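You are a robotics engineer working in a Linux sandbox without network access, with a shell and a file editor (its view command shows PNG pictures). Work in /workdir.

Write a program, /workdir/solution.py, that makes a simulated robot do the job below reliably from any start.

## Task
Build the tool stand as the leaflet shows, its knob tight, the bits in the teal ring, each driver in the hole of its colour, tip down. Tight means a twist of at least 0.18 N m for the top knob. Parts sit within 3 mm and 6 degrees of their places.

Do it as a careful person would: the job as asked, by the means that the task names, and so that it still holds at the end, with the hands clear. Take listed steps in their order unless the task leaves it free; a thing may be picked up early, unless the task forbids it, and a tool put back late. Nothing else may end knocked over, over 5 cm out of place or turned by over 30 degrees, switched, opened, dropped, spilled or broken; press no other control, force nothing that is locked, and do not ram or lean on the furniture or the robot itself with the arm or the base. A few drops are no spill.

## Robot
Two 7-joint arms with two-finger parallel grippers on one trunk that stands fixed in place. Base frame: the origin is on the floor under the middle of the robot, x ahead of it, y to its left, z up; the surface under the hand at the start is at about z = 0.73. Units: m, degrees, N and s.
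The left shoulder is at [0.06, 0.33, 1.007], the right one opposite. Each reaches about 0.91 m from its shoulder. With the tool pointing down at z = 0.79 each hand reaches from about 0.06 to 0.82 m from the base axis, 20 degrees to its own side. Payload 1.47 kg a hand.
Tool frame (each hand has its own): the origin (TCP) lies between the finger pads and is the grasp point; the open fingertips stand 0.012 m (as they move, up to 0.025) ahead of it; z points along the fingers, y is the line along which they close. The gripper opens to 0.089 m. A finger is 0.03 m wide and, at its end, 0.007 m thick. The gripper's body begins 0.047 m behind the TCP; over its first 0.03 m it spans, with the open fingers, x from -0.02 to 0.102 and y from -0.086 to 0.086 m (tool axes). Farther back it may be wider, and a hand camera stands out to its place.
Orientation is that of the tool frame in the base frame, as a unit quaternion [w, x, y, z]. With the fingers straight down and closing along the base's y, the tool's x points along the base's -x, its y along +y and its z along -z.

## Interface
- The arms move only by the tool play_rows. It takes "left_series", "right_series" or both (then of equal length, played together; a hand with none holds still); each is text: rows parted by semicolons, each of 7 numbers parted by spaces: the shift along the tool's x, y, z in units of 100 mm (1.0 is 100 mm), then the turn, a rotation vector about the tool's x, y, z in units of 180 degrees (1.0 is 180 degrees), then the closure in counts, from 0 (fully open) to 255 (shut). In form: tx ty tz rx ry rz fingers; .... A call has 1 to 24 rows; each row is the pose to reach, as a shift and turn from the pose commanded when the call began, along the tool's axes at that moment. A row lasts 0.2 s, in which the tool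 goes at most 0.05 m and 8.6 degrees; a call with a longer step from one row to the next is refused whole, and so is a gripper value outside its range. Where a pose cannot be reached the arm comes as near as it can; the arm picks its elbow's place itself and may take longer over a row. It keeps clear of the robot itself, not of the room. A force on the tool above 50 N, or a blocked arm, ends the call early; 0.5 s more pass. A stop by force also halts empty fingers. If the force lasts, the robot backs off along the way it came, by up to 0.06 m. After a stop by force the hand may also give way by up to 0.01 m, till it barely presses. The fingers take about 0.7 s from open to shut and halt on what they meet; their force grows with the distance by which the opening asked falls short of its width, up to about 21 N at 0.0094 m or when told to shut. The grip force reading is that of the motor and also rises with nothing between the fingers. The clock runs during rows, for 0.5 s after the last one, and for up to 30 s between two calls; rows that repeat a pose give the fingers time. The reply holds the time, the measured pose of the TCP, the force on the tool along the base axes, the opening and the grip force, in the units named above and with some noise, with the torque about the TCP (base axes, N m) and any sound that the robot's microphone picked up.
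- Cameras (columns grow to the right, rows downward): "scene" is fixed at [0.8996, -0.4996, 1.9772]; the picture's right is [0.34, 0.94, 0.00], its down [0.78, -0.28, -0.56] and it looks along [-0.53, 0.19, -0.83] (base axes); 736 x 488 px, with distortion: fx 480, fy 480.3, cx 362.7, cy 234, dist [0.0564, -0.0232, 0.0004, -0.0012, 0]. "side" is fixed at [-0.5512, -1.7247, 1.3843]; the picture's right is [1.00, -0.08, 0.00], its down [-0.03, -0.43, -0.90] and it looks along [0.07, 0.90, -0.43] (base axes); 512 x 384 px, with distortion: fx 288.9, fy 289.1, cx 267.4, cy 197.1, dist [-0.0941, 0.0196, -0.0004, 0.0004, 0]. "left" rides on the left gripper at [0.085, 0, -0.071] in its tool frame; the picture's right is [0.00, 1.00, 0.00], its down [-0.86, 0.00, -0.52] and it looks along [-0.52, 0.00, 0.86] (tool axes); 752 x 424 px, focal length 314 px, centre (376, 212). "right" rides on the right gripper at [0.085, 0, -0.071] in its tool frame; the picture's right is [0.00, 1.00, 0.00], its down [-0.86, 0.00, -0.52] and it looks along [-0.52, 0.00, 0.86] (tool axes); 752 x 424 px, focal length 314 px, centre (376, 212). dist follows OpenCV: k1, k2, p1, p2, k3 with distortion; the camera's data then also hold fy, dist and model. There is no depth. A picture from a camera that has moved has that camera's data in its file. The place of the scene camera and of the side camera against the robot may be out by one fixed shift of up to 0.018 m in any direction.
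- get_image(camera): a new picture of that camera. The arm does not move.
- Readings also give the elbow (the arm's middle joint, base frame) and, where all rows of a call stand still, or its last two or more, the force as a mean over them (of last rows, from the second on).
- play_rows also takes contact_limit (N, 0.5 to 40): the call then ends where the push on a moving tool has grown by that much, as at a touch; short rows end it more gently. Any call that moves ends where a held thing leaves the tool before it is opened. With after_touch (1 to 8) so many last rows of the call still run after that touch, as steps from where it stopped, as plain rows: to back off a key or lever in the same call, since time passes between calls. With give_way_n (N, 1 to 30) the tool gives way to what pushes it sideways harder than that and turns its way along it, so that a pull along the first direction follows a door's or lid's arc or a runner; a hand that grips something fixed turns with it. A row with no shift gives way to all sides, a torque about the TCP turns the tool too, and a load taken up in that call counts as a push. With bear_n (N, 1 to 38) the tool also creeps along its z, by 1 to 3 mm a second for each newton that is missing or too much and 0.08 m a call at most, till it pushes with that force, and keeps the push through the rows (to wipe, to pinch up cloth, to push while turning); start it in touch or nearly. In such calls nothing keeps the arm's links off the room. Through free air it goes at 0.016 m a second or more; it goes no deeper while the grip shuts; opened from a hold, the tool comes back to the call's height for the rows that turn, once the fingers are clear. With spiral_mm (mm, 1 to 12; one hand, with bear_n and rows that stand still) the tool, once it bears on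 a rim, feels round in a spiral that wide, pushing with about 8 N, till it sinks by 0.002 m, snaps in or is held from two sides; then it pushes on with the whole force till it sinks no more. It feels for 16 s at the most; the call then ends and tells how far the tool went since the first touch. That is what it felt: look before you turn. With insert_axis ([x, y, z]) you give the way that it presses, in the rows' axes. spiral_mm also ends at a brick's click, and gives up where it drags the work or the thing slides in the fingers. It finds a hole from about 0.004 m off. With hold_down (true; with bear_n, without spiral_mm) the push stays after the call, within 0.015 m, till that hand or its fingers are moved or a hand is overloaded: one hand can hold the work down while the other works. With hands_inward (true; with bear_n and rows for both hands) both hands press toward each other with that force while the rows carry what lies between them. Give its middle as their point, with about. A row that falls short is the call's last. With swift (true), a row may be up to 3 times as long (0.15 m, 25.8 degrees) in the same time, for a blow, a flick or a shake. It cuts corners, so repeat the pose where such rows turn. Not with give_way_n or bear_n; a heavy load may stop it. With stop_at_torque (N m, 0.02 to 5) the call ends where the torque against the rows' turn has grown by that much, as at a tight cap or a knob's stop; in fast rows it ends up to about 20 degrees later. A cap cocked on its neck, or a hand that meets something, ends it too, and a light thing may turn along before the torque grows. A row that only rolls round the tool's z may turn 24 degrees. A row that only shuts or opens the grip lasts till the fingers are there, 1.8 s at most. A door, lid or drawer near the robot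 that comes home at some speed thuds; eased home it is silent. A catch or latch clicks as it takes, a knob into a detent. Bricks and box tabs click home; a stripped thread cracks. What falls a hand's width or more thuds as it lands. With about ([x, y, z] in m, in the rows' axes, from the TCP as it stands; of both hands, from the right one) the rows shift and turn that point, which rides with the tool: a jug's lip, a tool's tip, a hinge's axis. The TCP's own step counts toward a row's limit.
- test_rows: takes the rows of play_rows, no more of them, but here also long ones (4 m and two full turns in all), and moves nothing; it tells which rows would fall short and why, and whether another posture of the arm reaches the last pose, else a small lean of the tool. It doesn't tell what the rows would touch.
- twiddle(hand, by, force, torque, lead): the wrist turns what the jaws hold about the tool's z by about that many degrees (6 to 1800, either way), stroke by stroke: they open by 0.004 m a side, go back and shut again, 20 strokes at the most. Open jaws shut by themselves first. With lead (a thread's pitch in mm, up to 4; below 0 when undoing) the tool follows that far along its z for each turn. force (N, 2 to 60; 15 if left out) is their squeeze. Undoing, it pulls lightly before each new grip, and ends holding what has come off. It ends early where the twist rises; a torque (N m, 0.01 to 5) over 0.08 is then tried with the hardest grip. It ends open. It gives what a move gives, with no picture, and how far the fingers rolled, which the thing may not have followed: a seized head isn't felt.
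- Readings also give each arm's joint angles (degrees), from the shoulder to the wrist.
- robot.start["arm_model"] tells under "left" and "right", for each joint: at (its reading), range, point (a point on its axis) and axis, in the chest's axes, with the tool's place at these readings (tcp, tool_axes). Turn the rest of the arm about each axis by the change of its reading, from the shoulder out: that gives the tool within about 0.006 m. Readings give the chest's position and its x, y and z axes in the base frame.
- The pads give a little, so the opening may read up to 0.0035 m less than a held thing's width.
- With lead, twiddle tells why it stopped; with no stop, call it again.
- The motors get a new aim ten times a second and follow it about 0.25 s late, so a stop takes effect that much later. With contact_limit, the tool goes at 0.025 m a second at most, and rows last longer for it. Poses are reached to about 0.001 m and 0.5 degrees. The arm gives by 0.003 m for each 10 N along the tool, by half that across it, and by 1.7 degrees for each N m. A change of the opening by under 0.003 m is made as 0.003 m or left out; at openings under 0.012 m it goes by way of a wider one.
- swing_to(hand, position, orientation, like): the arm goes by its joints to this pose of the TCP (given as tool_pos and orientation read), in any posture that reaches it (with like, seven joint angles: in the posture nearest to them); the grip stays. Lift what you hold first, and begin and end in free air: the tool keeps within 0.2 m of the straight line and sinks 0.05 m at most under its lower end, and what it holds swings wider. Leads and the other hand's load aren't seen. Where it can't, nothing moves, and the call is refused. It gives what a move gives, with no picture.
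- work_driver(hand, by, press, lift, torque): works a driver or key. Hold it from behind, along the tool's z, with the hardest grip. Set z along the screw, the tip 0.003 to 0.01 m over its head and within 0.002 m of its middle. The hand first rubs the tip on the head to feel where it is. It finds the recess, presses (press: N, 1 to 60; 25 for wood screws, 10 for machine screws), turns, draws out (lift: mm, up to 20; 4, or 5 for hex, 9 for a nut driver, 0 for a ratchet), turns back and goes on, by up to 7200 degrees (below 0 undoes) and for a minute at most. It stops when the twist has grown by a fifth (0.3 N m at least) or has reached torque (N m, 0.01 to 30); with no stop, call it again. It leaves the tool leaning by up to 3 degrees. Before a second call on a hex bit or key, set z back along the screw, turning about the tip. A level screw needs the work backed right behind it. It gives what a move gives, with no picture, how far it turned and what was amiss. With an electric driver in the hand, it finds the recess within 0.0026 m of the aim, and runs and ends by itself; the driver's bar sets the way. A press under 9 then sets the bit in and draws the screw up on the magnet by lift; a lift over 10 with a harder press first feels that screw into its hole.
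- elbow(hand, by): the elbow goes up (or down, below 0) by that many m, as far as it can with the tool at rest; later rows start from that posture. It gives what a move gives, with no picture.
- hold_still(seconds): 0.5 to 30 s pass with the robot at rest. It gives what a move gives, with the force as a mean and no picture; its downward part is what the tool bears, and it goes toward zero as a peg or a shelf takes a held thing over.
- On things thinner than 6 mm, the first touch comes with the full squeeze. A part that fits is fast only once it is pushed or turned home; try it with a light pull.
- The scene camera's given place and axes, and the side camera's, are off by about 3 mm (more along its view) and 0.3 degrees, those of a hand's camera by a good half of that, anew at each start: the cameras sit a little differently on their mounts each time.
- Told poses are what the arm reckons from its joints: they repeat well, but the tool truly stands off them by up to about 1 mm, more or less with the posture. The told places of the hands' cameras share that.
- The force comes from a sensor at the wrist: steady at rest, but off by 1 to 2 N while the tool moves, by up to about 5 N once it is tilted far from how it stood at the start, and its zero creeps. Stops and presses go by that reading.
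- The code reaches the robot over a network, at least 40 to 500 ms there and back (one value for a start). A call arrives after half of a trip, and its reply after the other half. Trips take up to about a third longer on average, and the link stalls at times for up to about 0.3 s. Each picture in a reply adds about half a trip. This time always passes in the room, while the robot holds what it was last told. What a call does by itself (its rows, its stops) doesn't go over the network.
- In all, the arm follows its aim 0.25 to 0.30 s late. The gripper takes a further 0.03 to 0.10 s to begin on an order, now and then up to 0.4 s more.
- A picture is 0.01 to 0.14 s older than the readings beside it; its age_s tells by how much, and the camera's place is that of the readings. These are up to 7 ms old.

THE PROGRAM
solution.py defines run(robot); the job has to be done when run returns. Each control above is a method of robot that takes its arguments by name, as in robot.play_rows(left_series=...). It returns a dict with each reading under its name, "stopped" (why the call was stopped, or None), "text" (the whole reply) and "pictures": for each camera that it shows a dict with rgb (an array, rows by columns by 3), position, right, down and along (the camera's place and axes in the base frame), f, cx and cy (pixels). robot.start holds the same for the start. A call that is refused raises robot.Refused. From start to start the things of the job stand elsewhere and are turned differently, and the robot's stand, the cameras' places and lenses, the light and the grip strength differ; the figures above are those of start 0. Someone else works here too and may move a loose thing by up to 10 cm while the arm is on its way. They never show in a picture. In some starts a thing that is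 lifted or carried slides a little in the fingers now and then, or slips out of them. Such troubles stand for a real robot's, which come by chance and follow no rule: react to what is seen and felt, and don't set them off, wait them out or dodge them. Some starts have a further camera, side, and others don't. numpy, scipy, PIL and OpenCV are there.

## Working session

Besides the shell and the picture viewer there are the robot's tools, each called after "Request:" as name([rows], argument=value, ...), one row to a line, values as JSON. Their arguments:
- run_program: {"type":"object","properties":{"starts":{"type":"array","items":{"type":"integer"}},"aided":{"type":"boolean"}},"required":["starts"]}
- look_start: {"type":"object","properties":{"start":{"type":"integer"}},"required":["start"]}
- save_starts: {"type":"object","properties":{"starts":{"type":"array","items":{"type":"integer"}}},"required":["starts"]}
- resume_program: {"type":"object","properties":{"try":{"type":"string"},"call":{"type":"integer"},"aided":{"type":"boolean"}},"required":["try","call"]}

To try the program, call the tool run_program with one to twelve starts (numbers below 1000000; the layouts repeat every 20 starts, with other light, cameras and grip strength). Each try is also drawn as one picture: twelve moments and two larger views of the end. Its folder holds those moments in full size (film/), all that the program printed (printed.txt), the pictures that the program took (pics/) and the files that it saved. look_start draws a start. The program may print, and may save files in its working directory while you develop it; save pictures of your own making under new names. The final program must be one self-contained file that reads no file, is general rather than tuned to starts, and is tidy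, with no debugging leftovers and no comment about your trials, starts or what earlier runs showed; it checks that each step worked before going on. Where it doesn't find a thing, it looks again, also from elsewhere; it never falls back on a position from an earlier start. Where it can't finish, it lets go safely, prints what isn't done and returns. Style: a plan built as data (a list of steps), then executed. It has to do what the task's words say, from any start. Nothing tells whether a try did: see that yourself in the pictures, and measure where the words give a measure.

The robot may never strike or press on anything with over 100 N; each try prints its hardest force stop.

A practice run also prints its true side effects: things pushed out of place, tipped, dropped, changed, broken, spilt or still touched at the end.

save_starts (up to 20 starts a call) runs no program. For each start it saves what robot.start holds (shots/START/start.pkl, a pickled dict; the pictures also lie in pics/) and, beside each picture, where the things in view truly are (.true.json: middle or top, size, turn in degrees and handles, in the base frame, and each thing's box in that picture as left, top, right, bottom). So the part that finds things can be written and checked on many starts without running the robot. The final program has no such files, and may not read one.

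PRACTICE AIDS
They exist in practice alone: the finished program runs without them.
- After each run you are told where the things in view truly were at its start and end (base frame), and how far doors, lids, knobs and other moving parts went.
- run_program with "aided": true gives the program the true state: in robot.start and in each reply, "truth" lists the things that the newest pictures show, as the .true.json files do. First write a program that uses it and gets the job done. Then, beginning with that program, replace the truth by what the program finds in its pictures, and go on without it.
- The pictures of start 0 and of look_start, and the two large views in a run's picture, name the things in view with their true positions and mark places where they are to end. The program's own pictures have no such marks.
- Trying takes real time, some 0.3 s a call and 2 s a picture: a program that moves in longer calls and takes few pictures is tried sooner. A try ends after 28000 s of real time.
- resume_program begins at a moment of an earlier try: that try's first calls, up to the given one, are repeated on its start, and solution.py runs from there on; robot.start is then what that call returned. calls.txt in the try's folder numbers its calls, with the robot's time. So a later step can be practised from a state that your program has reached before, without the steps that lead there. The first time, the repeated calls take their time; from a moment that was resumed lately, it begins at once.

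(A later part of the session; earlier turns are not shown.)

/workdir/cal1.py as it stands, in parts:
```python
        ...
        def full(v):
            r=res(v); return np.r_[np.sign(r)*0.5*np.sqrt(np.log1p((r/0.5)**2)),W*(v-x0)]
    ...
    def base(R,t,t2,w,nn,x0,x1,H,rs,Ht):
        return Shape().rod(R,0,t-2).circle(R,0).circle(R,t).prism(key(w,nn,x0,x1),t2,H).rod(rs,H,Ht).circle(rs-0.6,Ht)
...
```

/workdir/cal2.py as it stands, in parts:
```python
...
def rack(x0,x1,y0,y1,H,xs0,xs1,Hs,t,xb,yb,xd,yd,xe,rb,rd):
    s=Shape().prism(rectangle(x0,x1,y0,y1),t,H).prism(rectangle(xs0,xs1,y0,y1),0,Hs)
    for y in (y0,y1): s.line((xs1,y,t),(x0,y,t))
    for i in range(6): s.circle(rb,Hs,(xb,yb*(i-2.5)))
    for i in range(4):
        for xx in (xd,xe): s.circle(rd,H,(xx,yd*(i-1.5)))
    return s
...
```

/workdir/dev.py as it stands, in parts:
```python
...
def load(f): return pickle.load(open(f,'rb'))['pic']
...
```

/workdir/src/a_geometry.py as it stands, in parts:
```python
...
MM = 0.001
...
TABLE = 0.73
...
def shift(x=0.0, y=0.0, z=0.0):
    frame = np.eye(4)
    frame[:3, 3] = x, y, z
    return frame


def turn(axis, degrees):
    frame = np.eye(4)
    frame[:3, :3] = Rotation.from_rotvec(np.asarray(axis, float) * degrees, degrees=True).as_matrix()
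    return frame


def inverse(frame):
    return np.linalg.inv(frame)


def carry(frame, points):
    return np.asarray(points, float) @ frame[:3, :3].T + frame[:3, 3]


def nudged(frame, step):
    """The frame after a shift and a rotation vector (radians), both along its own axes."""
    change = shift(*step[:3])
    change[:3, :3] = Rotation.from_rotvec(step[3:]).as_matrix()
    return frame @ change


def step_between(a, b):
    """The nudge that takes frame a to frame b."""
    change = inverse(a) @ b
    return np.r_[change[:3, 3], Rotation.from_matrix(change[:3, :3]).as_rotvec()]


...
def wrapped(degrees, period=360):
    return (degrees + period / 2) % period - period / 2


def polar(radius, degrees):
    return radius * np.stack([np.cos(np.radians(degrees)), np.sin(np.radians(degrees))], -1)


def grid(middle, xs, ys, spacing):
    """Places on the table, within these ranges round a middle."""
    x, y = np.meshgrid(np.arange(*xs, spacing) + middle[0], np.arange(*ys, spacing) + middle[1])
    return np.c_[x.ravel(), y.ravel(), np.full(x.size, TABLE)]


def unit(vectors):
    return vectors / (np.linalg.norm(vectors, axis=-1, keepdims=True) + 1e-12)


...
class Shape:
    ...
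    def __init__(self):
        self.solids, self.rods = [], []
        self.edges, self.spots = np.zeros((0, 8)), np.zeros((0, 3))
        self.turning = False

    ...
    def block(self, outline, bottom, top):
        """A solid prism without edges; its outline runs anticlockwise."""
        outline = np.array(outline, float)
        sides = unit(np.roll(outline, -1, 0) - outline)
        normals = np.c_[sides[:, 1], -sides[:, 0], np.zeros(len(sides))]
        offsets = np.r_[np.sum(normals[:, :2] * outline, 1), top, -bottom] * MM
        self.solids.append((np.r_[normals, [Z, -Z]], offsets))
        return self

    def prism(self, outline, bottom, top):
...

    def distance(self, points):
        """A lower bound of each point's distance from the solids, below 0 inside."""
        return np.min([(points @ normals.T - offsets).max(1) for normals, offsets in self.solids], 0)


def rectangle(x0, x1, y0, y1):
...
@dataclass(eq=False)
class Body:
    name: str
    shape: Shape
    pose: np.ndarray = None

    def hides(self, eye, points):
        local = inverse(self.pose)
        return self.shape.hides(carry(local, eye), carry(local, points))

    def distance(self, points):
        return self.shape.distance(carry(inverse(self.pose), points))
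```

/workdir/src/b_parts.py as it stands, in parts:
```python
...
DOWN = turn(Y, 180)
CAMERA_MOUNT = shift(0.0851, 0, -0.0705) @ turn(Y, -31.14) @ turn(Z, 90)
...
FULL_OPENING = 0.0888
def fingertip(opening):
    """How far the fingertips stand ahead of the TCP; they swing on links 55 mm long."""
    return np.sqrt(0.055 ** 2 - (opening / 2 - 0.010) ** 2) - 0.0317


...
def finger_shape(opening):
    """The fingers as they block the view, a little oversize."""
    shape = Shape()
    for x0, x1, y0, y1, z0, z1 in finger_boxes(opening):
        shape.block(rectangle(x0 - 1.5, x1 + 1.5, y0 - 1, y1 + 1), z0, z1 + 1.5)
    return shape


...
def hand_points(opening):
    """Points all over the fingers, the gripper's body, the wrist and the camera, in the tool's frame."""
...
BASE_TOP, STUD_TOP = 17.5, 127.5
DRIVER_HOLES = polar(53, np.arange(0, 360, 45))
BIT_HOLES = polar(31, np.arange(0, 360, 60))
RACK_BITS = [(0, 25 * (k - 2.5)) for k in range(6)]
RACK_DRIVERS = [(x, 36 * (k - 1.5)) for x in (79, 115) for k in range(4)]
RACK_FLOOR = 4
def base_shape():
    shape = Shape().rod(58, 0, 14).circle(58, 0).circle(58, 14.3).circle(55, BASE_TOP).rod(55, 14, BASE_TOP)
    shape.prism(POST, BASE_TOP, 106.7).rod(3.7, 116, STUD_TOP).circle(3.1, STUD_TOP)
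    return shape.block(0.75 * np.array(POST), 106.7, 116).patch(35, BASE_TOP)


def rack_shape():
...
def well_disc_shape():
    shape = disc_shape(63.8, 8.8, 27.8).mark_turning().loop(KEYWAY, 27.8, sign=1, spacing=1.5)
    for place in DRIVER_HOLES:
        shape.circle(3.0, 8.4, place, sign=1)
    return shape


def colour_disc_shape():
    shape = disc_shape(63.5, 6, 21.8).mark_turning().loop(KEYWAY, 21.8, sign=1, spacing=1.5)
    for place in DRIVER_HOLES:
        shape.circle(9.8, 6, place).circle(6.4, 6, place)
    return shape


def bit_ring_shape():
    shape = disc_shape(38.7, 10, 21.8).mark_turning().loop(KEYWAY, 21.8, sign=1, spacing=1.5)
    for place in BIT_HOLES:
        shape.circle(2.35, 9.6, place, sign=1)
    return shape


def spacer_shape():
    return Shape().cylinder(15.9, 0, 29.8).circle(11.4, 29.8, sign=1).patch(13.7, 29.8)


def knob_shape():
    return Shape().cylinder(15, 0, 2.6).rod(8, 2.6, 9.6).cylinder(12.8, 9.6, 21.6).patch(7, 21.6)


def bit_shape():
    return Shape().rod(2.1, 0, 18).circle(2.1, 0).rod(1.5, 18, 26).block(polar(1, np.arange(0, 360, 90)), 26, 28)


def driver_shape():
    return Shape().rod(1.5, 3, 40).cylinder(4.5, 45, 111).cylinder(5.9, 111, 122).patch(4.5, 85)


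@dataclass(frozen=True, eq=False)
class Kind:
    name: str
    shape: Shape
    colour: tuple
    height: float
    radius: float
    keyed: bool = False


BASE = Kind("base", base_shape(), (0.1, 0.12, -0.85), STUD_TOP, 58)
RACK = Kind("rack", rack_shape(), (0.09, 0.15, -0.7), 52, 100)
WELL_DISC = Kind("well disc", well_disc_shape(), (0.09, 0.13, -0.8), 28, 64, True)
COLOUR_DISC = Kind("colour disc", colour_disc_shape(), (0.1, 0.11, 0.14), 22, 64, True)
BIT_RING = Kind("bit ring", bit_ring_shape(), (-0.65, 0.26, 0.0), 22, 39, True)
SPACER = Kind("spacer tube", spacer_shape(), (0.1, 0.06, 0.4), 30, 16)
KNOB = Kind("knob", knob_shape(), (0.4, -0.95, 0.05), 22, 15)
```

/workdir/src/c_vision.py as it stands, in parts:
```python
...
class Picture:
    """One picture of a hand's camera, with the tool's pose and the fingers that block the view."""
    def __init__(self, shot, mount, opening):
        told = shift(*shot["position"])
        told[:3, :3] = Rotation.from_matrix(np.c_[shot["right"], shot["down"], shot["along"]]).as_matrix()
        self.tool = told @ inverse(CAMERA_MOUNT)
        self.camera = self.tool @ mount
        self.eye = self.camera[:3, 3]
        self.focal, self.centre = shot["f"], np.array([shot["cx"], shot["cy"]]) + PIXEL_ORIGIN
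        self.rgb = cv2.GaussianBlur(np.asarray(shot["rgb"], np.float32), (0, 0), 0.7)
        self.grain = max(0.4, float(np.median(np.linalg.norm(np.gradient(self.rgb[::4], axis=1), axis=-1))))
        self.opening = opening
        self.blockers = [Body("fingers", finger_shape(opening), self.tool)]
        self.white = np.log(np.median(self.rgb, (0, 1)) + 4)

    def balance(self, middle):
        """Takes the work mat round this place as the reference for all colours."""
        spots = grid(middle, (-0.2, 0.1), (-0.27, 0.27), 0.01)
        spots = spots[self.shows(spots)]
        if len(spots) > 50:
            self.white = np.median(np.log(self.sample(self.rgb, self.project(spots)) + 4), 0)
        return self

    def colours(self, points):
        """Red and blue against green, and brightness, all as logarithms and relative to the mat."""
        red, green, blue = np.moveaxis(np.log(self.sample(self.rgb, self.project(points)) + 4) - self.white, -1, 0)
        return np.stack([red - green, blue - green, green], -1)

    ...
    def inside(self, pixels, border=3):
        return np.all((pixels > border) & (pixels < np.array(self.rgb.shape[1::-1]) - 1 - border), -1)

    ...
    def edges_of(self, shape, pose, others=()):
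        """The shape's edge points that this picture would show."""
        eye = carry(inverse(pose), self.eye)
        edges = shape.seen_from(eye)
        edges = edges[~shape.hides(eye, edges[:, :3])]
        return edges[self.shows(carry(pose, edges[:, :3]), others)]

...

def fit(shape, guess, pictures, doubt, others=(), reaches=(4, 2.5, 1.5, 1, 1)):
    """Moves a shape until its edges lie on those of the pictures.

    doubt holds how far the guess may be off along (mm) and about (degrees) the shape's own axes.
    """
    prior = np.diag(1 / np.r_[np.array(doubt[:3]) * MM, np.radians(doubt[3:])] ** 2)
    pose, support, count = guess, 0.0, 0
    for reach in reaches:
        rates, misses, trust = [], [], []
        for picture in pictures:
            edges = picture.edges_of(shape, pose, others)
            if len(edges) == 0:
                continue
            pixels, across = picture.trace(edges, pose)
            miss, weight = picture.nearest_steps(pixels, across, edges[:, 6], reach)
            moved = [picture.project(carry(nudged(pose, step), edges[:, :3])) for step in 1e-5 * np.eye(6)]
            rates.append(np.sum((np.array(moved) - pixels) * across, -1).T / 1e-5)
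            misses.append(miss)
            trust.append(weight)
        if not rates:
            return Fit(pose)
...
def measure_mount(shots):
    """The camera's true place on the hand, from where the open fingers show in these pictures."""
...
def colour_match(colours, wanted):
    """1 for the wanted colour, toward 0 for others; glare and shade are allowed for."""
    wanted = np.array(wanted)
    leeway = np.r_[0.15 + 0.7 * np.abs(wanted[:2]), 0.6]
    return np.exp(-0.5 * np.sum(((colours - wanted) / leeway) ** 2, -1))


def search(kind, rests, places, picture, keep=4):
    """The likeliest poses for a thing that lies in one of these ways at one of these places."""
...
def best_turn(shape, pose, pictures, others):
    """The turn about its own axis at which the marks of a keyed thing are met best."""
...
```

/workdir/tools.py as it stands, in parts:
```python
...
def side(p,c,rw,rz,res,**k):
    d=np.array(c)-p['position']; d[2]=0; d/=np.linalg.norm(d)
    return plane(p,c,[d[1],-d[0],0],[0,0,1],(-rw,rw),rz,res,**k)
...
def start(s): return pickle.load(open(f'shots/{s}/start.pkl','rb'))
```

```bash
cd /workdir; python3 - <<'E'
s=open('src/a_geometry.py').read()
s=s.replace('''        self.solids, self.rods = [], []
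''','''        self.solids, self.corners, self.rods = [], [], []
''').replace('''        self.solids.append((np.r_[normals, [Z, -Z]], offsets))
''','''        self.solids.append((np.r_[normals, [Z, -Z]], offsets))
        self.corners.append(np.array([(*corner, z) for corner in outline for z in (bottom, top)]) * MM)
''').replace('''
    def distance(self, points):
        """A lower bound of each point's distance from the solids, below 0 inside."""
        return np.min([(points @ normals.T - offsets).max(1) for normals, offsets in self.solids], 0)
''','').replace('''
    def distance(self, points):
        return self.shape.distance(carry(inverse(self.pose), points))
''','').replace('''class Body:
    name: str
''','''class Body:
''')
open('src/a_geometry.py','w').write(s)
s=open('src/c_vision.py').read()
s=s.replace('Body("fingers", finger_shape','Body(finger_shape')
s=s.replace('''def fit(shape, guess, pictures, doubt, others=(), reaches=(4, 2.5, 1.5, 1, 1)):''','''def fit(shape, guess, pictures, doubt, others=(), reaches=(4, 2.5, 1.5, 1, 1), turning=True):''').replace('''            edges = picture.edges_of(shape, pose, others)
''','''            edges = picture.edges_of(shape, pose, others)
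            edges = edges[edges[:, 7] <= turning]
''')
open('src/c_vision.py','w').write(s)
s=open('src/b_parts.py').read()
i=s.index('@dataclass(frozen=True, eq=False)\nclass Kind')
s=s[:i]+'''@dataclass(frozen=True, eq=False)
class Kind:
    """A kind of part. Its frame has the origin in the middle of its foot and z along its axis.

    width is what the fingers close on, and reach how far down the part they may come.
    """
    shape: Shape
    colour: tuple
    height: float
    radius: float
    width: float = 0
    reach: float = 0
    keyed: bool = False


BASE = Kind(base_shape(), (0.1, 0.12, -0.85), STUD_TOP, 58)
RACK = Kind(rack_shape(), (0.09, 0.15, -0.7), 52, 100)
WELL_DISC = Kind(well_disc_shape(), (0.09, 0.13, -0.8), 28, 64, 31, 11.5, keyed=True)
COLOUR_DISC = Kind(colour_disc_shape(), (0.1, 0.11, 0.14), 22, 64, 31, 9, keyed=True)
BIT_RING = Kind(bit_ring_shape(), (-0.65, 0.26, 0.0), 22, 39, 31, 12.5, keyed=True)
SPACER = Kind(spacer_shape(), (0.1, 0.06, 0.4), 30, 16, 32, 19)
KNOB = Kind(knob_shape(), (0.4, -1.0, 0.0), 22, 15, 26, 10)
BIT = Kind(bit_shape(), (0.05, 0.05, -0.3), 28, 2.3, 4, 10.5)
DRIVER = Kind(driver_shape(), (0, 0, 0), 122, 6, 12, 107)

PALETTE = {"red": (1.3, 0.1, -1.0), "orange": (0.75, -0.7, -0.15), "yellow": (0.25, -1.1, 0.25),
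           "green": (-0.8, -0.5, -0.1), "blue": (-0.7, 0.85, -0.5), "purple": (0.8, 1.15, -0.9),
           "white": (0.1, 0.1, 0.35), "black": (0.1, 0.1, -1.3)}
'''
open('src/b_parts.py','w').write(s)
E
cat > src/d_arm.py <<'E'


# ---------------------------------------------------------------- arms

class Mishap(Exception):
    """A step did not go as planned; it may be tried again."""


def heading_of(tool):
    """How far a tool is turned about the vertical; at 0 its camera is on the robot's side."""
    return np.degrees(np.arctan2(-tool[0, 1], tool[1, 1]))


def tool_at(place, heading=0.0, tilt=0.0):
    return shift(*place) @ turn(Z, heading) @ turn(Y, tilt) @ DOWN


def raised(pose, by):
    return shift(z=by) @ pose


def between(start, end, sweep=None, stride=0.04, twist=8.0):
    """Evenly spaced poses from after the start to the end, turning by sweep about the vertical."""
    if sweep is None:
        sweep = wrapped(heading_of(end) - heading_of(start))
    rest = step_between(start, turn(Z, -sweep) @ end)[3:]
    way = end[:3, 3] - start[:3, 3]
    count = int(np.ceil(max(np.linalg.norm(way) / stride, np.hypot(sweep, np.degrees(np.linalg.norm(rest))) / twist, 0.5)))
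    poses = []
    for share in np.arange(1, count + 1) / count:
        pose = turn(Z, share * sweep) @ nudged(start, np.r_[0, 0, 0, share * rest])
        pose[:3, 3] = start[:3, 3] + share * way
        poses.append(pose)
    return poses


class Arm:
    def __init__(self, robot, side):
        self.robot, self.side = robot, side
        self.sense = 1 if side == "left" else -1
        self.shoulder = np.array([0.06, 0.33 * self.sense, 1.007])
        self.rest_pose = tool_at((0.30, 0.42 * self.sense, 1.04), 55 * self.sense)
        self.closure, self.mount = 0, CAMERA_MOUNT
        self.load, self.hold = None, None
        self.read(robot.start)

    def read(self, reply):
        w, x, y, z = reply[f"{self.side}_orientation"]
        self.pose = shift(*reply[f"{self.side}_tool_pos"])
        self.pose[:3, :3] = Rotation.from_quat([x, y, z, w]).as_matrix()
        self.opening = reply[f"{self.side}_opening"]
        self.force = np.array(reply[f"{self.side}_wrist_force"])
        self.torque = np.array(reply[f"{self.side}_wrist_torque"])
        self.joints = reply[f"{self.side}_joint angles"]
        return reply

    def shoot(self):
        return self.robot.get_image(camera=self.side)["pictures"][self.side]

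    def look(self):
        picture = Picture(self.shoot(), self.mount, self.opening)
        self.pose = picture.tool
        return picture

    def rows(self, poses):
        steps = [step_between(self.pose, pose) for pose in poses]
        series = "; ".join(" ".join(f"{value:.6f}" for value in (*step[:3] * 10, *step[3:] / np.pi))
                           + f" {self.closure}" for step in steps)
        return {f"{self.side}_series": series}

    def follow(self, poses, **options):
        """Plays poses; returns why the arm stopped early, or None."""
        for first in range(0, len(poses), 24):
            batch = poses[first:first + 24]
            reply = self.read(self.robot.play_rows(**self.rows(batch), **options))
            if reply["stopped"]:
                return reply["stopped"]
            if "out of reach" in reply["text"] and np.linalg.norm(self.pose[:3, 3] - batch[-1][:3, 3]) > 3 * MM:
                return "out of reach"
        return None

    def move(self, *poses, stride=0.04, **options):
        """Goes in straight lines through these poses."""
        legs = [between(a, b, stride=stride) for a, b in zip([self.pose, *poses], poses)]
        return self.follow(sum(legs, []), **options)

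    def set_opening(self, opening):
        self.closure = int(np.clip(round(255 * (1 - opening / FULL_OPENING)), 0, 255))

    def grip(self, opening):
        self.set_opening(opening)
        self.follow([self.pose] * 2)

    def can_follow(self, poses):
        picked = [poses[k] for k in np.unique(np.linspace(0, len(poses) - 1, 24).round().astype(int))]
        try:
            return "fall short" not in self.robot.test_rows(**self.rows(picked))["text"]
        except self.robot.Refused:
            return False

    def bearing(self, tool):
        wrist = carry(tool, (0, 0, -0.247)) - self.shoulder
        return np.degrees(np.arctan2(wrist[1], wrist[0]))

    def winding(self, tool, near=140):
        """The wrist's turn at a pose: about 0 to 360 degrees from one of its stops to the other."""
        return near + wrapped(self.sense * (heading_of(tool) - self.bearing(tool)) - near)

    def sweep(self, start, end, wound):
        """The turn about the vertical between two poses that keeps the wrist off its stops."""
        return self.sense * (self.winding(end) - wound) + self.bearing(end) - self.bearing(start)

    def strain(self, tool):
        """How awkward a pose is for this arm; infinite where it is out of reach."""
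        toward = self.shoulder - carry(tool, (0, 0, -0.247))
        span = np.linalg.norm(toward - 0.076 * unit(toward - tool[:3, 2] * (toward @ tool[:3, 2])))
        if not 0.15 < span < 0.644:
            return np.inf
        wound = self.winding(tool)
        return (max(0, span - 0.59) / 0.025) ** 2 + (max(0, 0.25 - span) / 0.04) ** 2 \
            + (max(0, 15 - wound) / 25) ** 2 + max(0, wound - 60) / 200
E
cat > src/e_bench.py <<'E'


# ---------------------------------------------------------------- the bench and what is on it

@dataclass(eq=False)
class Part(Body):
    name: str = ""
    kind: Kind = None
    state: str = "loose"


def new_part(name, kind, pose=None, state="loose"):
    return Part(kind.shape, pose, name, kind, state)


class Relief:
    """The height of everything on the bench; what stays above it can come and go straight up."""
    CELL, CORNER, SIZE = 2 * MM, np.array([0.0, -0.8]), (500, 800)

    def __init__(self, bodies, post, leaflet):
        x, y = (self.CORNER[k] + self.CELL * np.arange(self.SIZE[k]) for k in (0, 1))
        self.heights = np.full(self.SIZE, TABLE, np.float32)
        if post is not None:
            self.heights[:, np.abs(y - post[1]) > 0.40] += 0.035
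            self.heights[:, np.abs(y - post[1]) > 0.52] += 0.07
        self.heights = np.maximum(self.heights, TABLE + np.clip(2 * (x - leaflet), 0, 0.3)[:, None]).astype(np.float32)
        solids = [carry(body.pose, corners) for body in bodies for corners in body.shape.corners]
        for corners in solids:
            layer = np.zeros(self.SIZE, np.float32)
            outline = np.round((corners[:, 1::-1] - self.CORNER[::-1]) / self.CELL).astype(np.int32)
            cv2.fillConvexPoly(layer, cv2.convexHull(outline), float(corners[:, 2].max()))
            np.maximum(self.heights, layer, out=self.heights)
        self.widened = {}

    def shortfall(self, points, margin):
        """How far these points must rise to clear all that stands within a margin of them."""
        cells = round(margin / self.CELL)
        if cells not in self.widened:
            disc = cv2.getStructuringElement(cv2.MORPH_ELLIPSE, (2 * cells + 1,) * 2)
            self.widened[cells] = cv2.dilate(self.heights, disc)
        index = np.clip(np.round((points[:, :2] - self.CORNER) / self.CELL).astype(int), 0, np.array(self.SIZE) - 1)
        return float(np.max(self.widened[cells][index[:, 0], index[:, 1]] - points[:, 2]))

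    def crowding(self, points):
        """0 with room all round, more where it is tight, infinite where the points would touch."""
        if self.shortfall(points, 2 * MM) > -1 * MM:
            return np.inf
        return sum(cost for margin, cost in ((6 * MM, 4), (12 * MM, 1.5), (24 * MM, 0.5))
                   if self.shortfall(points, margin) > -1 * MM)


class Bench:
    def __init__(self, robot):
        self.robot = robot
        self.arms = [Arm(robot, side) for side in ("left", "right")]
        self.base, self.rack = new_part("base", BASE, state="fixed"), new_part("rack", RACK, state="fixed")
        self.parts = {name: new_part(name, kind) for name, kind in LOOSE_PARTS.items()}
        self.base_seen_by = {}

    @property
    def post(self):
        return None if self.base.pose is None else self.base.pose[:3, 3]

    def bodies(self, *left_out):
        return [body for body in (self.base, self.rack, *self.parts.values())
                if body.pose is not None and body.state != "held" and body not in left_out]

    def relief(self, *left_out):
        """The leaflet leans back from behind the post, and from behind whatever lies there."""
        if self.post is None:
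            return Relief([], None, 0.55)
        backs = [part.pose[0, 3] + part.kind.radius * MM for part in left_out if part.pose is not None]
        return Relief(self.bodies(*left_out), self.post, max([self.post[0] + 0.11, *backs]))

    # ------------------------------------------------------------ moving about

    def route(self, arm, start, end, wound, relief, points):
        """Poses from start to end: straight up, over whatever is in the way, straight down."""
        sweep = arm.sweep(start, end, wound)
        way = [start] + between(start, end, sweep, stride=0.01, twist=4)
        needed = np.array([pose[2, 3] + max(0, relief.shortfall(carry(pose, points), 12 * MM) + 0.015) for pose in way])
        needed = np.maximum(needed, np.maximum(np.r_[needed[1:], 0], np.r_[0, needed[:-1]]))
        heights = np.minimum(np.maximum.accumulate(needed), np.maximum.accumulate(needed[::-1])[::-1])
        for order in (slice(None), slice(None, None, -1)):
            slope = 0.02 * np.arange(len(way))
            heights[order] = np.maximum.accumulate(heights[order] + slope) - slope
        way = [raised(pose, height - pose[2, 3]) for pose, height in zip(way, heights)]
        poses = [start]
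        for pose, following in zip(way, way[1:] + [None]):
            if len(poses) == 1 or following is None or not within_a_row(poses[-1], following):
                poses += between(poses[-1], pose)
        return poses[1:] + between(poses[-1], end)

    def outline(self, arm, opening=None):
        """Points on the hand and on what it holds, in the tool's frame."""
        points = hand_points(arm.opening if opening is None else opening)
        if arm.load is not None:
            points = np.r_[points, carry(arm.hold, surface_points(arm.load.shape))]
        return points

    def travel(self, arm, end, opening=None, near=()):
        for other in self.arms:
            if other is not arm and np.linalg.norm(other.pose[:2, 3] - end[:2, 3]) < 0.42 and not self.resting(other):
                self.rest(other)
        points = self.outline(arm)
        if opening is not None:
            points = np.r_[points, hand_points(opening)]
            arm.set_opening(opening)
        wound = arm.winding(arm.pose, arm.joints[6] + 170)
        stop = arm.follow(self.route(arm, arm.pose, end, wound, self.relief(*near), points))
        if stop:
            raise Mishap(f"the {arm.side} arm stopped on its way: {stop}")

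    def resting(self, arm):
        return np.linalg.norm(arm.pose[:3, 3] - arm.rest_pose[:3, 3]) < 0.02

    def rest(self, arm):
        wound = arm.winding(arm.pose, arm.joints[6] + 170)
        arm.follow(self.route(arm, arm.pose, arm.rest_pose, wound, self.relief(), self.outline(arm)))

    # ------------------------------------------------------------ finding things

    def look(self, arm):
        return arm.look().balance((0.5, 0.0) if self.post is None else self.post)

    def spot(self, part, pictures, places):
        """Looks for an upright part at these places; keeps its pose if it is clearly there."""
        kind, others, best = part.kind, self.bodies(part), (0.62, None)
        for picture in pictures:
            for pose in search(kind, [np.eye(4)], places, picture):
                pose = fit(kind.shape, pose, [picture], (4, 4, 0.3, 0.1, 0.1, 3), reaches=(3, 1.5), turning=False).pose
                if self.overlaps(part, pose):
                    continue
                if kind.keyed:
                    pose = best_turn(kind.shape, pose, [picture], others)
                found = fit(kind.shape, pose, [picture], (4, 4, 0.5, 0.1, 0.1, 4), others, reaches=(3, 2, 1, 1))
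                tint = colour_match(np.median(picture.colours(carry(found.pose, kind.shape.spots)), 0), kind.colour)
                merit = found.support * (0.5 + 0.5 * tint) * min(1, found.points / 50)
                if merit > best[0]:
                    best = merit, found.pose
        if best[1] is not None:
            part.pose = best[1]
        return best[1] is not None

    def overlaps(self, part, pose):
        return any(np.linalg.norm(other.pose[:2, 3] - pose[:2, 3]) < 0.8 * (other.kind.radius + part.kind.radius) * MM
                   for other in self.bodies(part, self.rack) if other.kind not in (BIT, DRIVER))

    def views(self):
        """Poses from which the bench can be overlooked, the most useful first."""
        left, right = self.arms
        for arm, x, y, z, heading, tilt in [
                (left, -0.10, 0.15, 1.00, 0, 15), (right, -0.10, -0.19, 1.00, 0, 15),
                (right, 0.0, -0.33, 0.98, 25, 5), (left, -0.03, 0.06, 0.98, -25, 5),
                (right, -0.17, -0.08, 0.97, 0, 20), (left, -0.17, 0.25, 0.97, 10, 20),
                (right, -0.05, -0.10, 0.99, -40, 0), (left, -0.02, 0.28, 0.97, 0, 10)]:
            pose = tool_at((self.post[0] + x, self.post[1] + y, z), heading, tilt)
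            if arm.strain(pose) < np.inf:
                yield arm, pose

    def find_loose(self, wanted):
        """Looks from one place after another until all these parts are found."""
        places = grid(self.post, (-0.25, 0.2), (-0.40, 0.40), 3 * MM)
        for part in wanted:
            part.pose = None
        for arm, pose in self.views():
            self.travel(arm, pose, FULL_OPENING)
            picture = self.look(arm)
            for part in wanted:
                if part.pose is None:
                    self.spot(part, [picture], places)
            if all(part.pose is not None for part in wanted):
                return

    def find_fixtures(self):
        shots = {arm: [self.robot.start["pictures"][arm.side]] for arm in self.arms}
        places = grid((0, 0), (0.25, 0.75), (-0.45, 0.35), 3 * MM)
        for x, y, tilt in ((0.38, 0.2, 12), (0.30, 0.15, 15), (0.46, 0.15, 5)):
            pictures = []
            for arm in self.arms:
                arm.set_opening(FULL_OPENING)
                arm.move(raised(arm.pose, max(0, 1.0 - arm.pose[2, 3])), tool_at((x, y * arm.sense, 1.03), 0, tilt))
                shots[arm].append(arm.shoot())
                arm.mount = measure_mount(shots[arm])
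                pictures.append(Picture(shots[arm][-1], arm.mount, arm.opening).balance((0.5, 0.0)))
            for fixture in (self.base, self.rack):
                if fixture.pose is None:
                    self.spot(fixture, pictures, places)
            if self.base.pose is not None and self.rack.pose is not None:
                break
        else:
            raise Mishap("the base or the rack was not found")
        for k, place in enumerate(RACK_BITS):
            self.parts[f"bit {k + 1}"] = new_part(f"bit {k + 1}", BIT, self.slot(place), "racked")
        for k, place in enumerate(RACK_DRIVERS):
            self.parts[f"driver {k + 1}"] = new_part(f"driver {k + 1}", DRIVER, self.slot(place), "racked")

    def slot(self, place):
        return self.rack.pose @ shift(*np.array([*place, RACK_FLOOR]) * MM)

    def base_for(self, arm):
        """The base's pose as this arm finds it from close by."""
        if arm not in self.base_seen_by:
            pictures = []
            for swing in (-25, 35):
                heading = arm.bearing(shift(*self.post) @ DOWN) + arm.sense * (25 + swing)
                self.travel(arm, tool_at(self.post + [*polar(-0.025, heading), 0.165], heading, -8), FULL_OPENING)
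                pictures.append(self.look(arm))
            found = fit(BASE.shape, self.base.pose, pictures, (3, 3, 1, 0.05, 0.05, 2), self.bodies(self.base))
            if found.support < 0.5:
                raise Mishap("the base is not clearly seen")
            self.base_seen_by[arm] = found.pose
        return self.base_seen_by[arm]


def within_a_row(a, b):
    step = step_between(a, b)
    return np.linalg.norm(step[:3]) < 0.036 and np.degrees(np.linalg.norm(step[3:])) < 8.1


def surface_points(shape):
    corners = np.concatenate(shape.corners)
    return np.r_[corners, corners * (0.7, 0.7, 1), corners * (0.35, 0.35, 1)]


LOOSE_PARTS = {"well disc": WELL_DISC, "colour disc": COLOUR_DISC, "teal ring": BIT_RING,
               "spacer tube": SPACER, "knob": KNOB}
E
cat > src/f_skills.py <<'E'


# ---------------------------------------------------------------- handling parts

@dataclass(frozen=True)
class Seat:
    """Where a part belongs: a place (mm) on a host, and how far above it the part begins to go in."""
    host: str
    place: tuple
    depth: float


@dataclass
class Transfer:
    arm: Arm
    tilt: float
    pick_turn: float
    place_turn: float


def grasp(kind, about, tilt):
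    """The tool's pose on a part, in the part's frame."""
    height = (kind.reach + 16 * abs(np.sin(np.radians(tilt)))) * MM
    return tool_at((0, 0, height), about, tilt) @ shift(z=-fingertip(kind.width * MM))


def gape(kind):
    """The opening with which the fingers come down on a part."""
    return (kind.width + (10 if kind in (BIT, DRIVER) else 18)) * MM


def let_go_width(kind):
    return (kind.width + 9) * MM


def choose_transfer(bench, part, goal, depth, tilts):
    """The easiest way to take a part and bring it to a goal, or None."""
    kind, relief = part.kind, bench.relief(part)
    wide, narrow = hand_points(gape(kind)), hand_points(let_go_width(kind))
    turns = np.arange(0, 360, 10)
    options = []
    for tilt in tilts:
        grasps = [grasp(kind, about, tilt) for about in turns]
        picks, places = [part.pose @ g for g in grasps], [goal @ g for g in grasps]
        at_pick = np.array([relief.crowding(carry(pose, wide)) for pose in picks])
        at_place = np.array([relief.crowding(carry(pose, narrow)) for pose in places])
        for arm in bench.arms:
            taking = at_pick + [arm.strain(pose) + arm.strain(raised(pose, 0.06)) for pose in picks]
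            placing = at_place + [arm.strain(pose) + arm.strain(raised(pose, depth * MM + 0.02)) for pose in places]
            extra = abs(tilt) / 10 + 0.5 * bench.resting(arm)
            pairs = [(k, k) for k in range(len(turns))] if kind.keyed else \
                itertools.product(np.argsort(taking)[:6], np.argsort(placing)[:6])
            options += [(taking[i] + placing[j] + extra, Transfer(arm, tilt, turns[i], turns[j])) for i, j in pairs]
    options = sorted((option for option in options if option[0] < np.inf), key=lambda option: option[0])
    log("options", [(round(c, 1), t.arm.side, t.tilt, int(t.pick_turn), int(t.place_turn)) for c, t in options[:3]])
    for _, transfer in options[:12]:
        arm = transfer.arm
        pick = part.pose @ grasp(kind, transfer.pick_turn, transfer.tilt)
        place = goal @ grasp(kind, transfer.place_turn, transfer.tilt)
        over = raised(place, depth * MM + 0.015)
        loaded = np.r_[narrow, carry(inverse(pick) @ part.pose, surface_points(kind.shape))]
        poses = bench.route(arm, arm.pose, pick, arm.winding(arm.pose, arm.joints[6] + 170), relief, wide)
        poses += bench.route(arm, pick, over, arm.winding(pick), relief, loaded) + between(over, place)
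        if arm.can_follow(poses):
            return transfer
        log("cannot follow", transfer.pick_turn, transfer.place_turn)
    return None


def refit(bench, part, picture, doubt):
    found = fit(part.shape, part.pose, [picture], doubt, bench.bodies(part) + held_bodies(bench))
    log("refit", part.name, (step_between(part.pose, found.pose) * SC).round(2), round(found.support, 2), found.points)
    return found


def held_bodies(bench):
    return [Body(arm.load.shape, arm.pose @ arm.hold) for arm in bench.arms if arm.load is not None]


def pick(bench, part, transfer):
    arm, kind = transfer.arm, part.kind
    on_part = grasp(kind, transfer.pick_turn, transfer.tilt)
    bench.travel(arm, raised(part.pose @ on_part, (kind.height - kind.reach) * MM + 0.03), gape(kind), near=[part])
    picture = bench.look(arm)
    if part.state == "racked":
        found = refit(bench, bench.rack, picture, (2, 2, 0.5, 0.05, 0.05, 0.3))
        part.pose = found.pose @ inverse(bench.rack.pose) @ part.pose
    else:
        found = refit(bench, part, picture, (3, 3, 0.5, 0.1, 0.1, 2 if kind.keyed else 0.01))
        if found.support < 0.6:
            raise Mishap(f"the {part.name} is not where it was")
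        part.pose = found.pose
    target = part.pose @ on_part
    arm.move(raised(target, (kind.height - kind.reach + 4) * MM))
    if arm.move(target, stride=4 * MM, contact_limit=6):
        raise Mishap(f"the fingers met something on their way to the {part.name}")
    arm.grip(0)
    log("gripped", arm.opening, arm.force)
    if abs(arm.opening - kind.width * MM) > 3.5 * MM:
        raise Mishap(f"the fingers missed the {part.name}")
    part.state, arm.load = "held", part
    arm.hold = inverse(on_part) if kind.keyed else inverse(grasp(kind, 0, transfer.tilt))
    arm.hold[:3, 3] = (inverse(arm.pose) @ part.pose)[:3, 3] * (1, 0, 1)
    arm.move(raised(arm.pose, 0.056 if kind is DRIVER else 0.015), stride=0.01)
    check_hold(bench, arm, bench.look(arm))


def check_hold(bench, arm, picture):
    part = arm.load
    doubt = (2, 2, 2, 2, 2, 2) if part.kind.keyed else (2, 0.2, 1, 0.3, 2, 0.01)
    blockers = picture.blockers
    picture.blockers = [Body(finger_shape(part.kind.width * MM + 2 * MM), picture.tool)]
    found = fit(part.shape, picture.tool @ arm.hold, [picture], doubt)
    picture.blockers = blockers
    log("hold", part.name, (step_between(picture.tool @ arm.hold, found.pose) * SC).round(2), round(found.support, 2), found.points)
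    if part.kind is not BIT:
        arm.hold = inverse(picture.tool) @ found.pose


def seat_pose(bench, seat, arm=None):
    if seat.host == "base":
        host = bench.base.pose if arm is None else bench.base_for(arm)
    else:
        host = bench.parts[seat.host].pose
    return host @ shift(*np.array(seat.place) * MM)


def bring(bench, transfer, seat):
    """Carries the held part to just above its seat; returns the tool's pose with the part seated."""
    arm, part = transfer.arm, transfer.arm.load
    spin = np.eye(4) if part.kind.keyed else turn(Z, transfer.place_turn)
    seated = lambda: seat_pose(bench, seat, arm) @ spin @ inverse(arm.hold)
    bench.travel(arm, raised(seated(), seat.depth * MM + 0.015))
    picture = bench.look(arm)
    check_hold(bench, arm, picture)
    if seat.host != "base":
        host = bench.parts[seat.host]
        host.pose = refit(bench, host, picture, (1.5, 1.5, 1, 0.1, 0.1, 2)).pose
    return seated()


def let_go(bench, arm, state):
    part = arm.load
    part.pose, part.state, arm.load = arm.pose @ arm.hold, state, None
    arm.grip(let_go_width(part.kind))
    arm.move(raised(arm.pose, (part.kind.height - part.kind.reach) * MM + 0.01), stride=0.01)


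def lower(arm, seated, depth):
    arm.move(raised(seated, (depth + 3) * MM))
    poses = between(arm.pose, raised(seated, 3 * MM), stride=(1.5 if depth < 20 else 3) * MM)
    poses += between(poses[-1], raised(seated, -3 * MM), stride=1 * MM)
    stop = arm.follow(poses, contact_limit=6)
    log("lower", stop, (arm.pose[:3, 3] - seated[:3, 3]) / MM, arm.force, arm.torque)
    return (arm.pose[2, 3] - seated[2, 3]) / MM


def take(bench, part, seat, tilts):
    transfer = choose_transfer(bench, part, seat_pose(bench, seat), seat.depth, tilts)
    if transfer is None:
        raise Mishap(f"no grasp for the {part.name}")
    if seat.host == "base":
        bench.base_for(transfer.arm)
    pick(bench, part, transfer)
    return transfer


def insert(bench, step):
    part = bench.parts[step.part]
    transfer = take(bench, part, step.seat, step.tilts)
    arm = transfer.arm
    seated = bring(bench, transfer, step.seat)
    if lower(arm, seated, step.seat.depth) > 3:
        bench.look(arm)
        raise Mishap(f"the {part.name} did not go home")
    let_go(bench, arm, "placed")
    part.pose = seat_pose(bench, step.seat, arm)
    bench.travel(arm, raised(arm.pose, 0.02), near=[part])
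    picture = bench.look(arm)
    if part.kind.keyed:
        part.pose = refit(bench, part, picture, (1, 1, 2, 0.1, 0.1, 2)).pose


def screw_on(bench, step):
    part = bench.parts[step.part]
    transfer = take(bench, part, step.seat, step.tilts)
    arm = transfer.arm
    seated = bring(bench, transfer, step.seat)
    lower(arm, seated, step.seat.depth)
    for _ in range(3):
        reply = arm.read(bench.robot.twiddle(hand=arm.side, by=1800, force=15, torque=0.25, lead=1.25))
        log(reply["text"][-900:], (arm.pose[:3, 3] - seated[:3, 3]) / MM)
        if "stop" in reply["text"]:
            break
    let_go(bench, arm, "placed")
    part.pose = seat_pose(bench, step.seat, arm)
    bench.look(arm)


# ---------------------------------------------------------------- the plan

@dataclass(frozen=True)
class Step:
    action: callable
    part: str
    seat: Seat
    tilts: tuple = (0, -15)


def on_post(height):
    return Seat("base", (0, 0, BASE_TOP + height), STUD_TOP - BASE_TOP - height)


PLAN = [
    Step(insert, "well disc", on_post(0), tilts=(-27,)),
    Step(insert, "spacer tube", on_post(28)),
    Step(insert, "colour disc", on_post(58)),
    Step(insert, "teal ring", on_post(80)),
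    Step(screw_on, "knob", Seat("teal ring", (0, 0, 22), 8), tilts=(0,)),
    *[Step(insert, f"bit {k + 1}", Seat("teal ring", (*BIT_HOLES[k], 2), 8)) for k in range(6)],
    *[Step(insert, f"driver {k + 1}", Seat("colour disc", (*DRIVER_HOLES[k], -55), 61)) for k in range(8)],
]


def run(robot):
    bench = Bench(robot)
    bench.find_fixtures()
    bench.find_loose([bench.parts[name] for name in LOOSE_PARTS])
    for step in PLAN:
        log("==", step.part)
        step.action(bench, step)
    for arm in bench.arms:
        bench.rest(arm)
E
cat > devhook.py <<'E'


# ================= development hook
import pickle as _pk, time as _time, traceback as _tb
SC = np.array([1e3] * 3 + [57.3] * 3)
np.set_printoptions(suppress=True, precision=2, linewidth=200)
_f = open("log.txt", "w")
def log(*a):
    print(*a, file=_f, flush=True)
class _Rec:
    def __init__(s, r):
        s.r, s.start, s.Refused, s.n, s.last = r, r.start, r.Refused, 0, r.start
    def __getattr__(s, name):
        def call(**kw):
            rep = getattr(s.r, name)(**kw); s.n += 1
            if name == "get_image":
                c = kw["camera"]
                p = dict(rep["pictures"][c]); p["rgb"] = cv2.imencode(".png", p["rgb"])[1]
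                _pk.dump({"pic": p, "opening": s.last.get(c + "_opening"), "mount": _B[0].arms[c == "right"].mount if _B else None,
                          "truth": rep.get("truth"), "world": {b.name: (b.pose, b.state) for b in [_B[0].base, _B[0].rack, *_B[0].parts.values()]},
                          "hold": _B[0].arms[c == "right"].hold}, open(f"p{s.n:03d}.pkl", "wb"))
                log(f"   #{s.n} pic {c}")
            elif name != "test_rows":
                s.last = rep
                h = kw.get("hand") or ("left" if "left_series" in kw else "right")
                extra = [l for l in rep["text"].split("\n") if not l.startswith(("time", "left_", "right_", "chest")) and "joints allow" not in l]
                rows = kw.get(h + "_series", "").count(";") + 1
                log(f"   #{s.n} t{rep['time']:.0f} {name[:4]}{rows} {h[0]} {rep[h+'_tool_pos']} o{rep[h+'_opening']} F{rep[h+'_wrist_force']} J{[round(j) for j in rep[h+'_joint angles']]}", rep["stopped"] or "", *extra)
            else:
                if "fall short" in rep["text"]: log(f"   #{s.n} test", rep["text"][:200])
            return rep
        return call
_B = []
_init = Bench.__init__
def _init2(s, r):
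    _init(s, r); _B.append(s)
Bench.__init__ = _init2
_run = run
_print = print
def print(*a, **k):
    _print(*a, **k)
    if "file" not in k: log("PRINT", *a)
def run(robot):
    t = _time.time(); c = _time.process_time()
    try:
        _run(_Rec(robot))
    except Exception:
        log(_tb.format_exc()); print(_tb.format_exc()[-600:])
    log("real", round(_time.time() - t), "cpu", round(_time.process_time() - c))
E
cat > build.py <<'E'
import glob,sys,re
s=''.join(open(f).read() for f in sorted(glob.glob('/workdir/src/[a-z]_*.py')))
if 'final' in sys.argv:
    s=''.join(l for l in s.splitlines(True) if not l.strip().startswith('log('))
else:
    s+=open('/workdir/devhook.py').read()
    for a in sys.argv[1:]: s+='\n'+open(a).read()
open('/workdir/solution.py','w').write(s); compile(s,'solution.py','exec')
E
python3 build.py
```

```text
(no output)
```

Request:
run_program(starts=[0], aided=true)

```text
start 0: the program ran to its end; ended at 160 s after 113 calls; force stops 0; side effects: none; picture: runs/006_start0/film.png
truly, at the start (base frame, m): well disc middle [0.466, 0.246, 0.744], turned -86.0 degrees; spacer tube middle [0.497, -0.026, 0.745], turned 8.0 degrees; colour disc middle [0.635, 0.202, 0.741], turned -88.0 degrees; bit ring middle [0.423, -0.256, 0.741], turned -2.0 degrees; precision driver middle [0.664, -0.177, 0.795], turned -90.0 degrees; precision driver middle [0.626, -0.213, 0.795], turned -90.0 degrees; precision driver middle [0.664, -0.249, 0.795], turned -90.0 degrees; precision driver middle [0.626, -0.141, 0.795], turned -90.0 degrees; precision driver middle [0.626, -0.249, 0.795], turned -90.0 degrees; precision driver middle [0.664, -0.213, 0.795], turned -90.0 degrees; precision driver middle [0.626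, -0.177, 0.795], turned -90.0 degrees; precision driver middle [0.664, -0.141, 0.795], turned -90.0 degrees; spare bit middle [0.548, -0.132, 0.748], turned -90.0 degrees; spare bit middle [0.548, -0.157, 0.748], turned -90.0 degrees; spare bit middle [0.548, -0.182, 0.748], turned -90.0 degrees; spare bit middle [0.548, -0.207, 0.748], turned -90.0 degrees
truly, at the end (base frame, m): well disc middle [0.59, 0.011, 0.762], turned -90.0 degrees; spacer tube middle [0.591, 0.01, 0.791], turned 78.0 degrees; colour disc middle [0.59, 0.01, 0.817], turned -90.0 degrees; bit ring middle [0.59, 0.01, 0.839], turned -90.0 degrees; precision driver middle [0.664, -0.177, 0.795], turned -90.0 degrees; precision driver middle [0.626, -0.213, 0.795], turned -90.0 degrees; precision driver middle [0.664, -0.249, 0.795], turned -90.0 degrees; precision driver middle [0.626, -0.141, 0.795], turned -90.0 degrees; precision driver middle [0.626, -0.249, 0.795], turned -90.0 degrees; precision driver middle [0.664, -0.213, 0.795], turned -90.0 degrees; precision driver middle [0.626, -0.177, 0.795], turned -90.0 degrees; precision driver middle [0.664, -0.141, 0.795], turned -90.0 degrees; spare bit middle [0.548, -0.132, 0.748], turned -90.0 degrees; spare bit middle [0.548, -0.157, 0.748], turned -90.0 degrees; spare bit middle [0.548, -0.182, 0.748], turned -90.0 degrees; spare bit middle [0.548, -0.207, 0.748], turned -90.0 degrees
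Traceback (most recent call last):
  File "solution.py", line 1165, in run
    _run(_Rec(robot))
    ~~~~^^^^^^^^^^^^^
  File "solution.py", line 1117, in run
    step.action(bench, step)
    ~~~~~~~~~~~^^^^^^^^^^^^^
  File "solution.py", line 1072, in screw_on
    transfer = take(bench, part, step.seat, step.tilts)
  File "solution.py", line 1047, in take
    raise Mishap(f"no grasp for the {part.name}")
<run_path>.Mishap: no grasp for the knob
```

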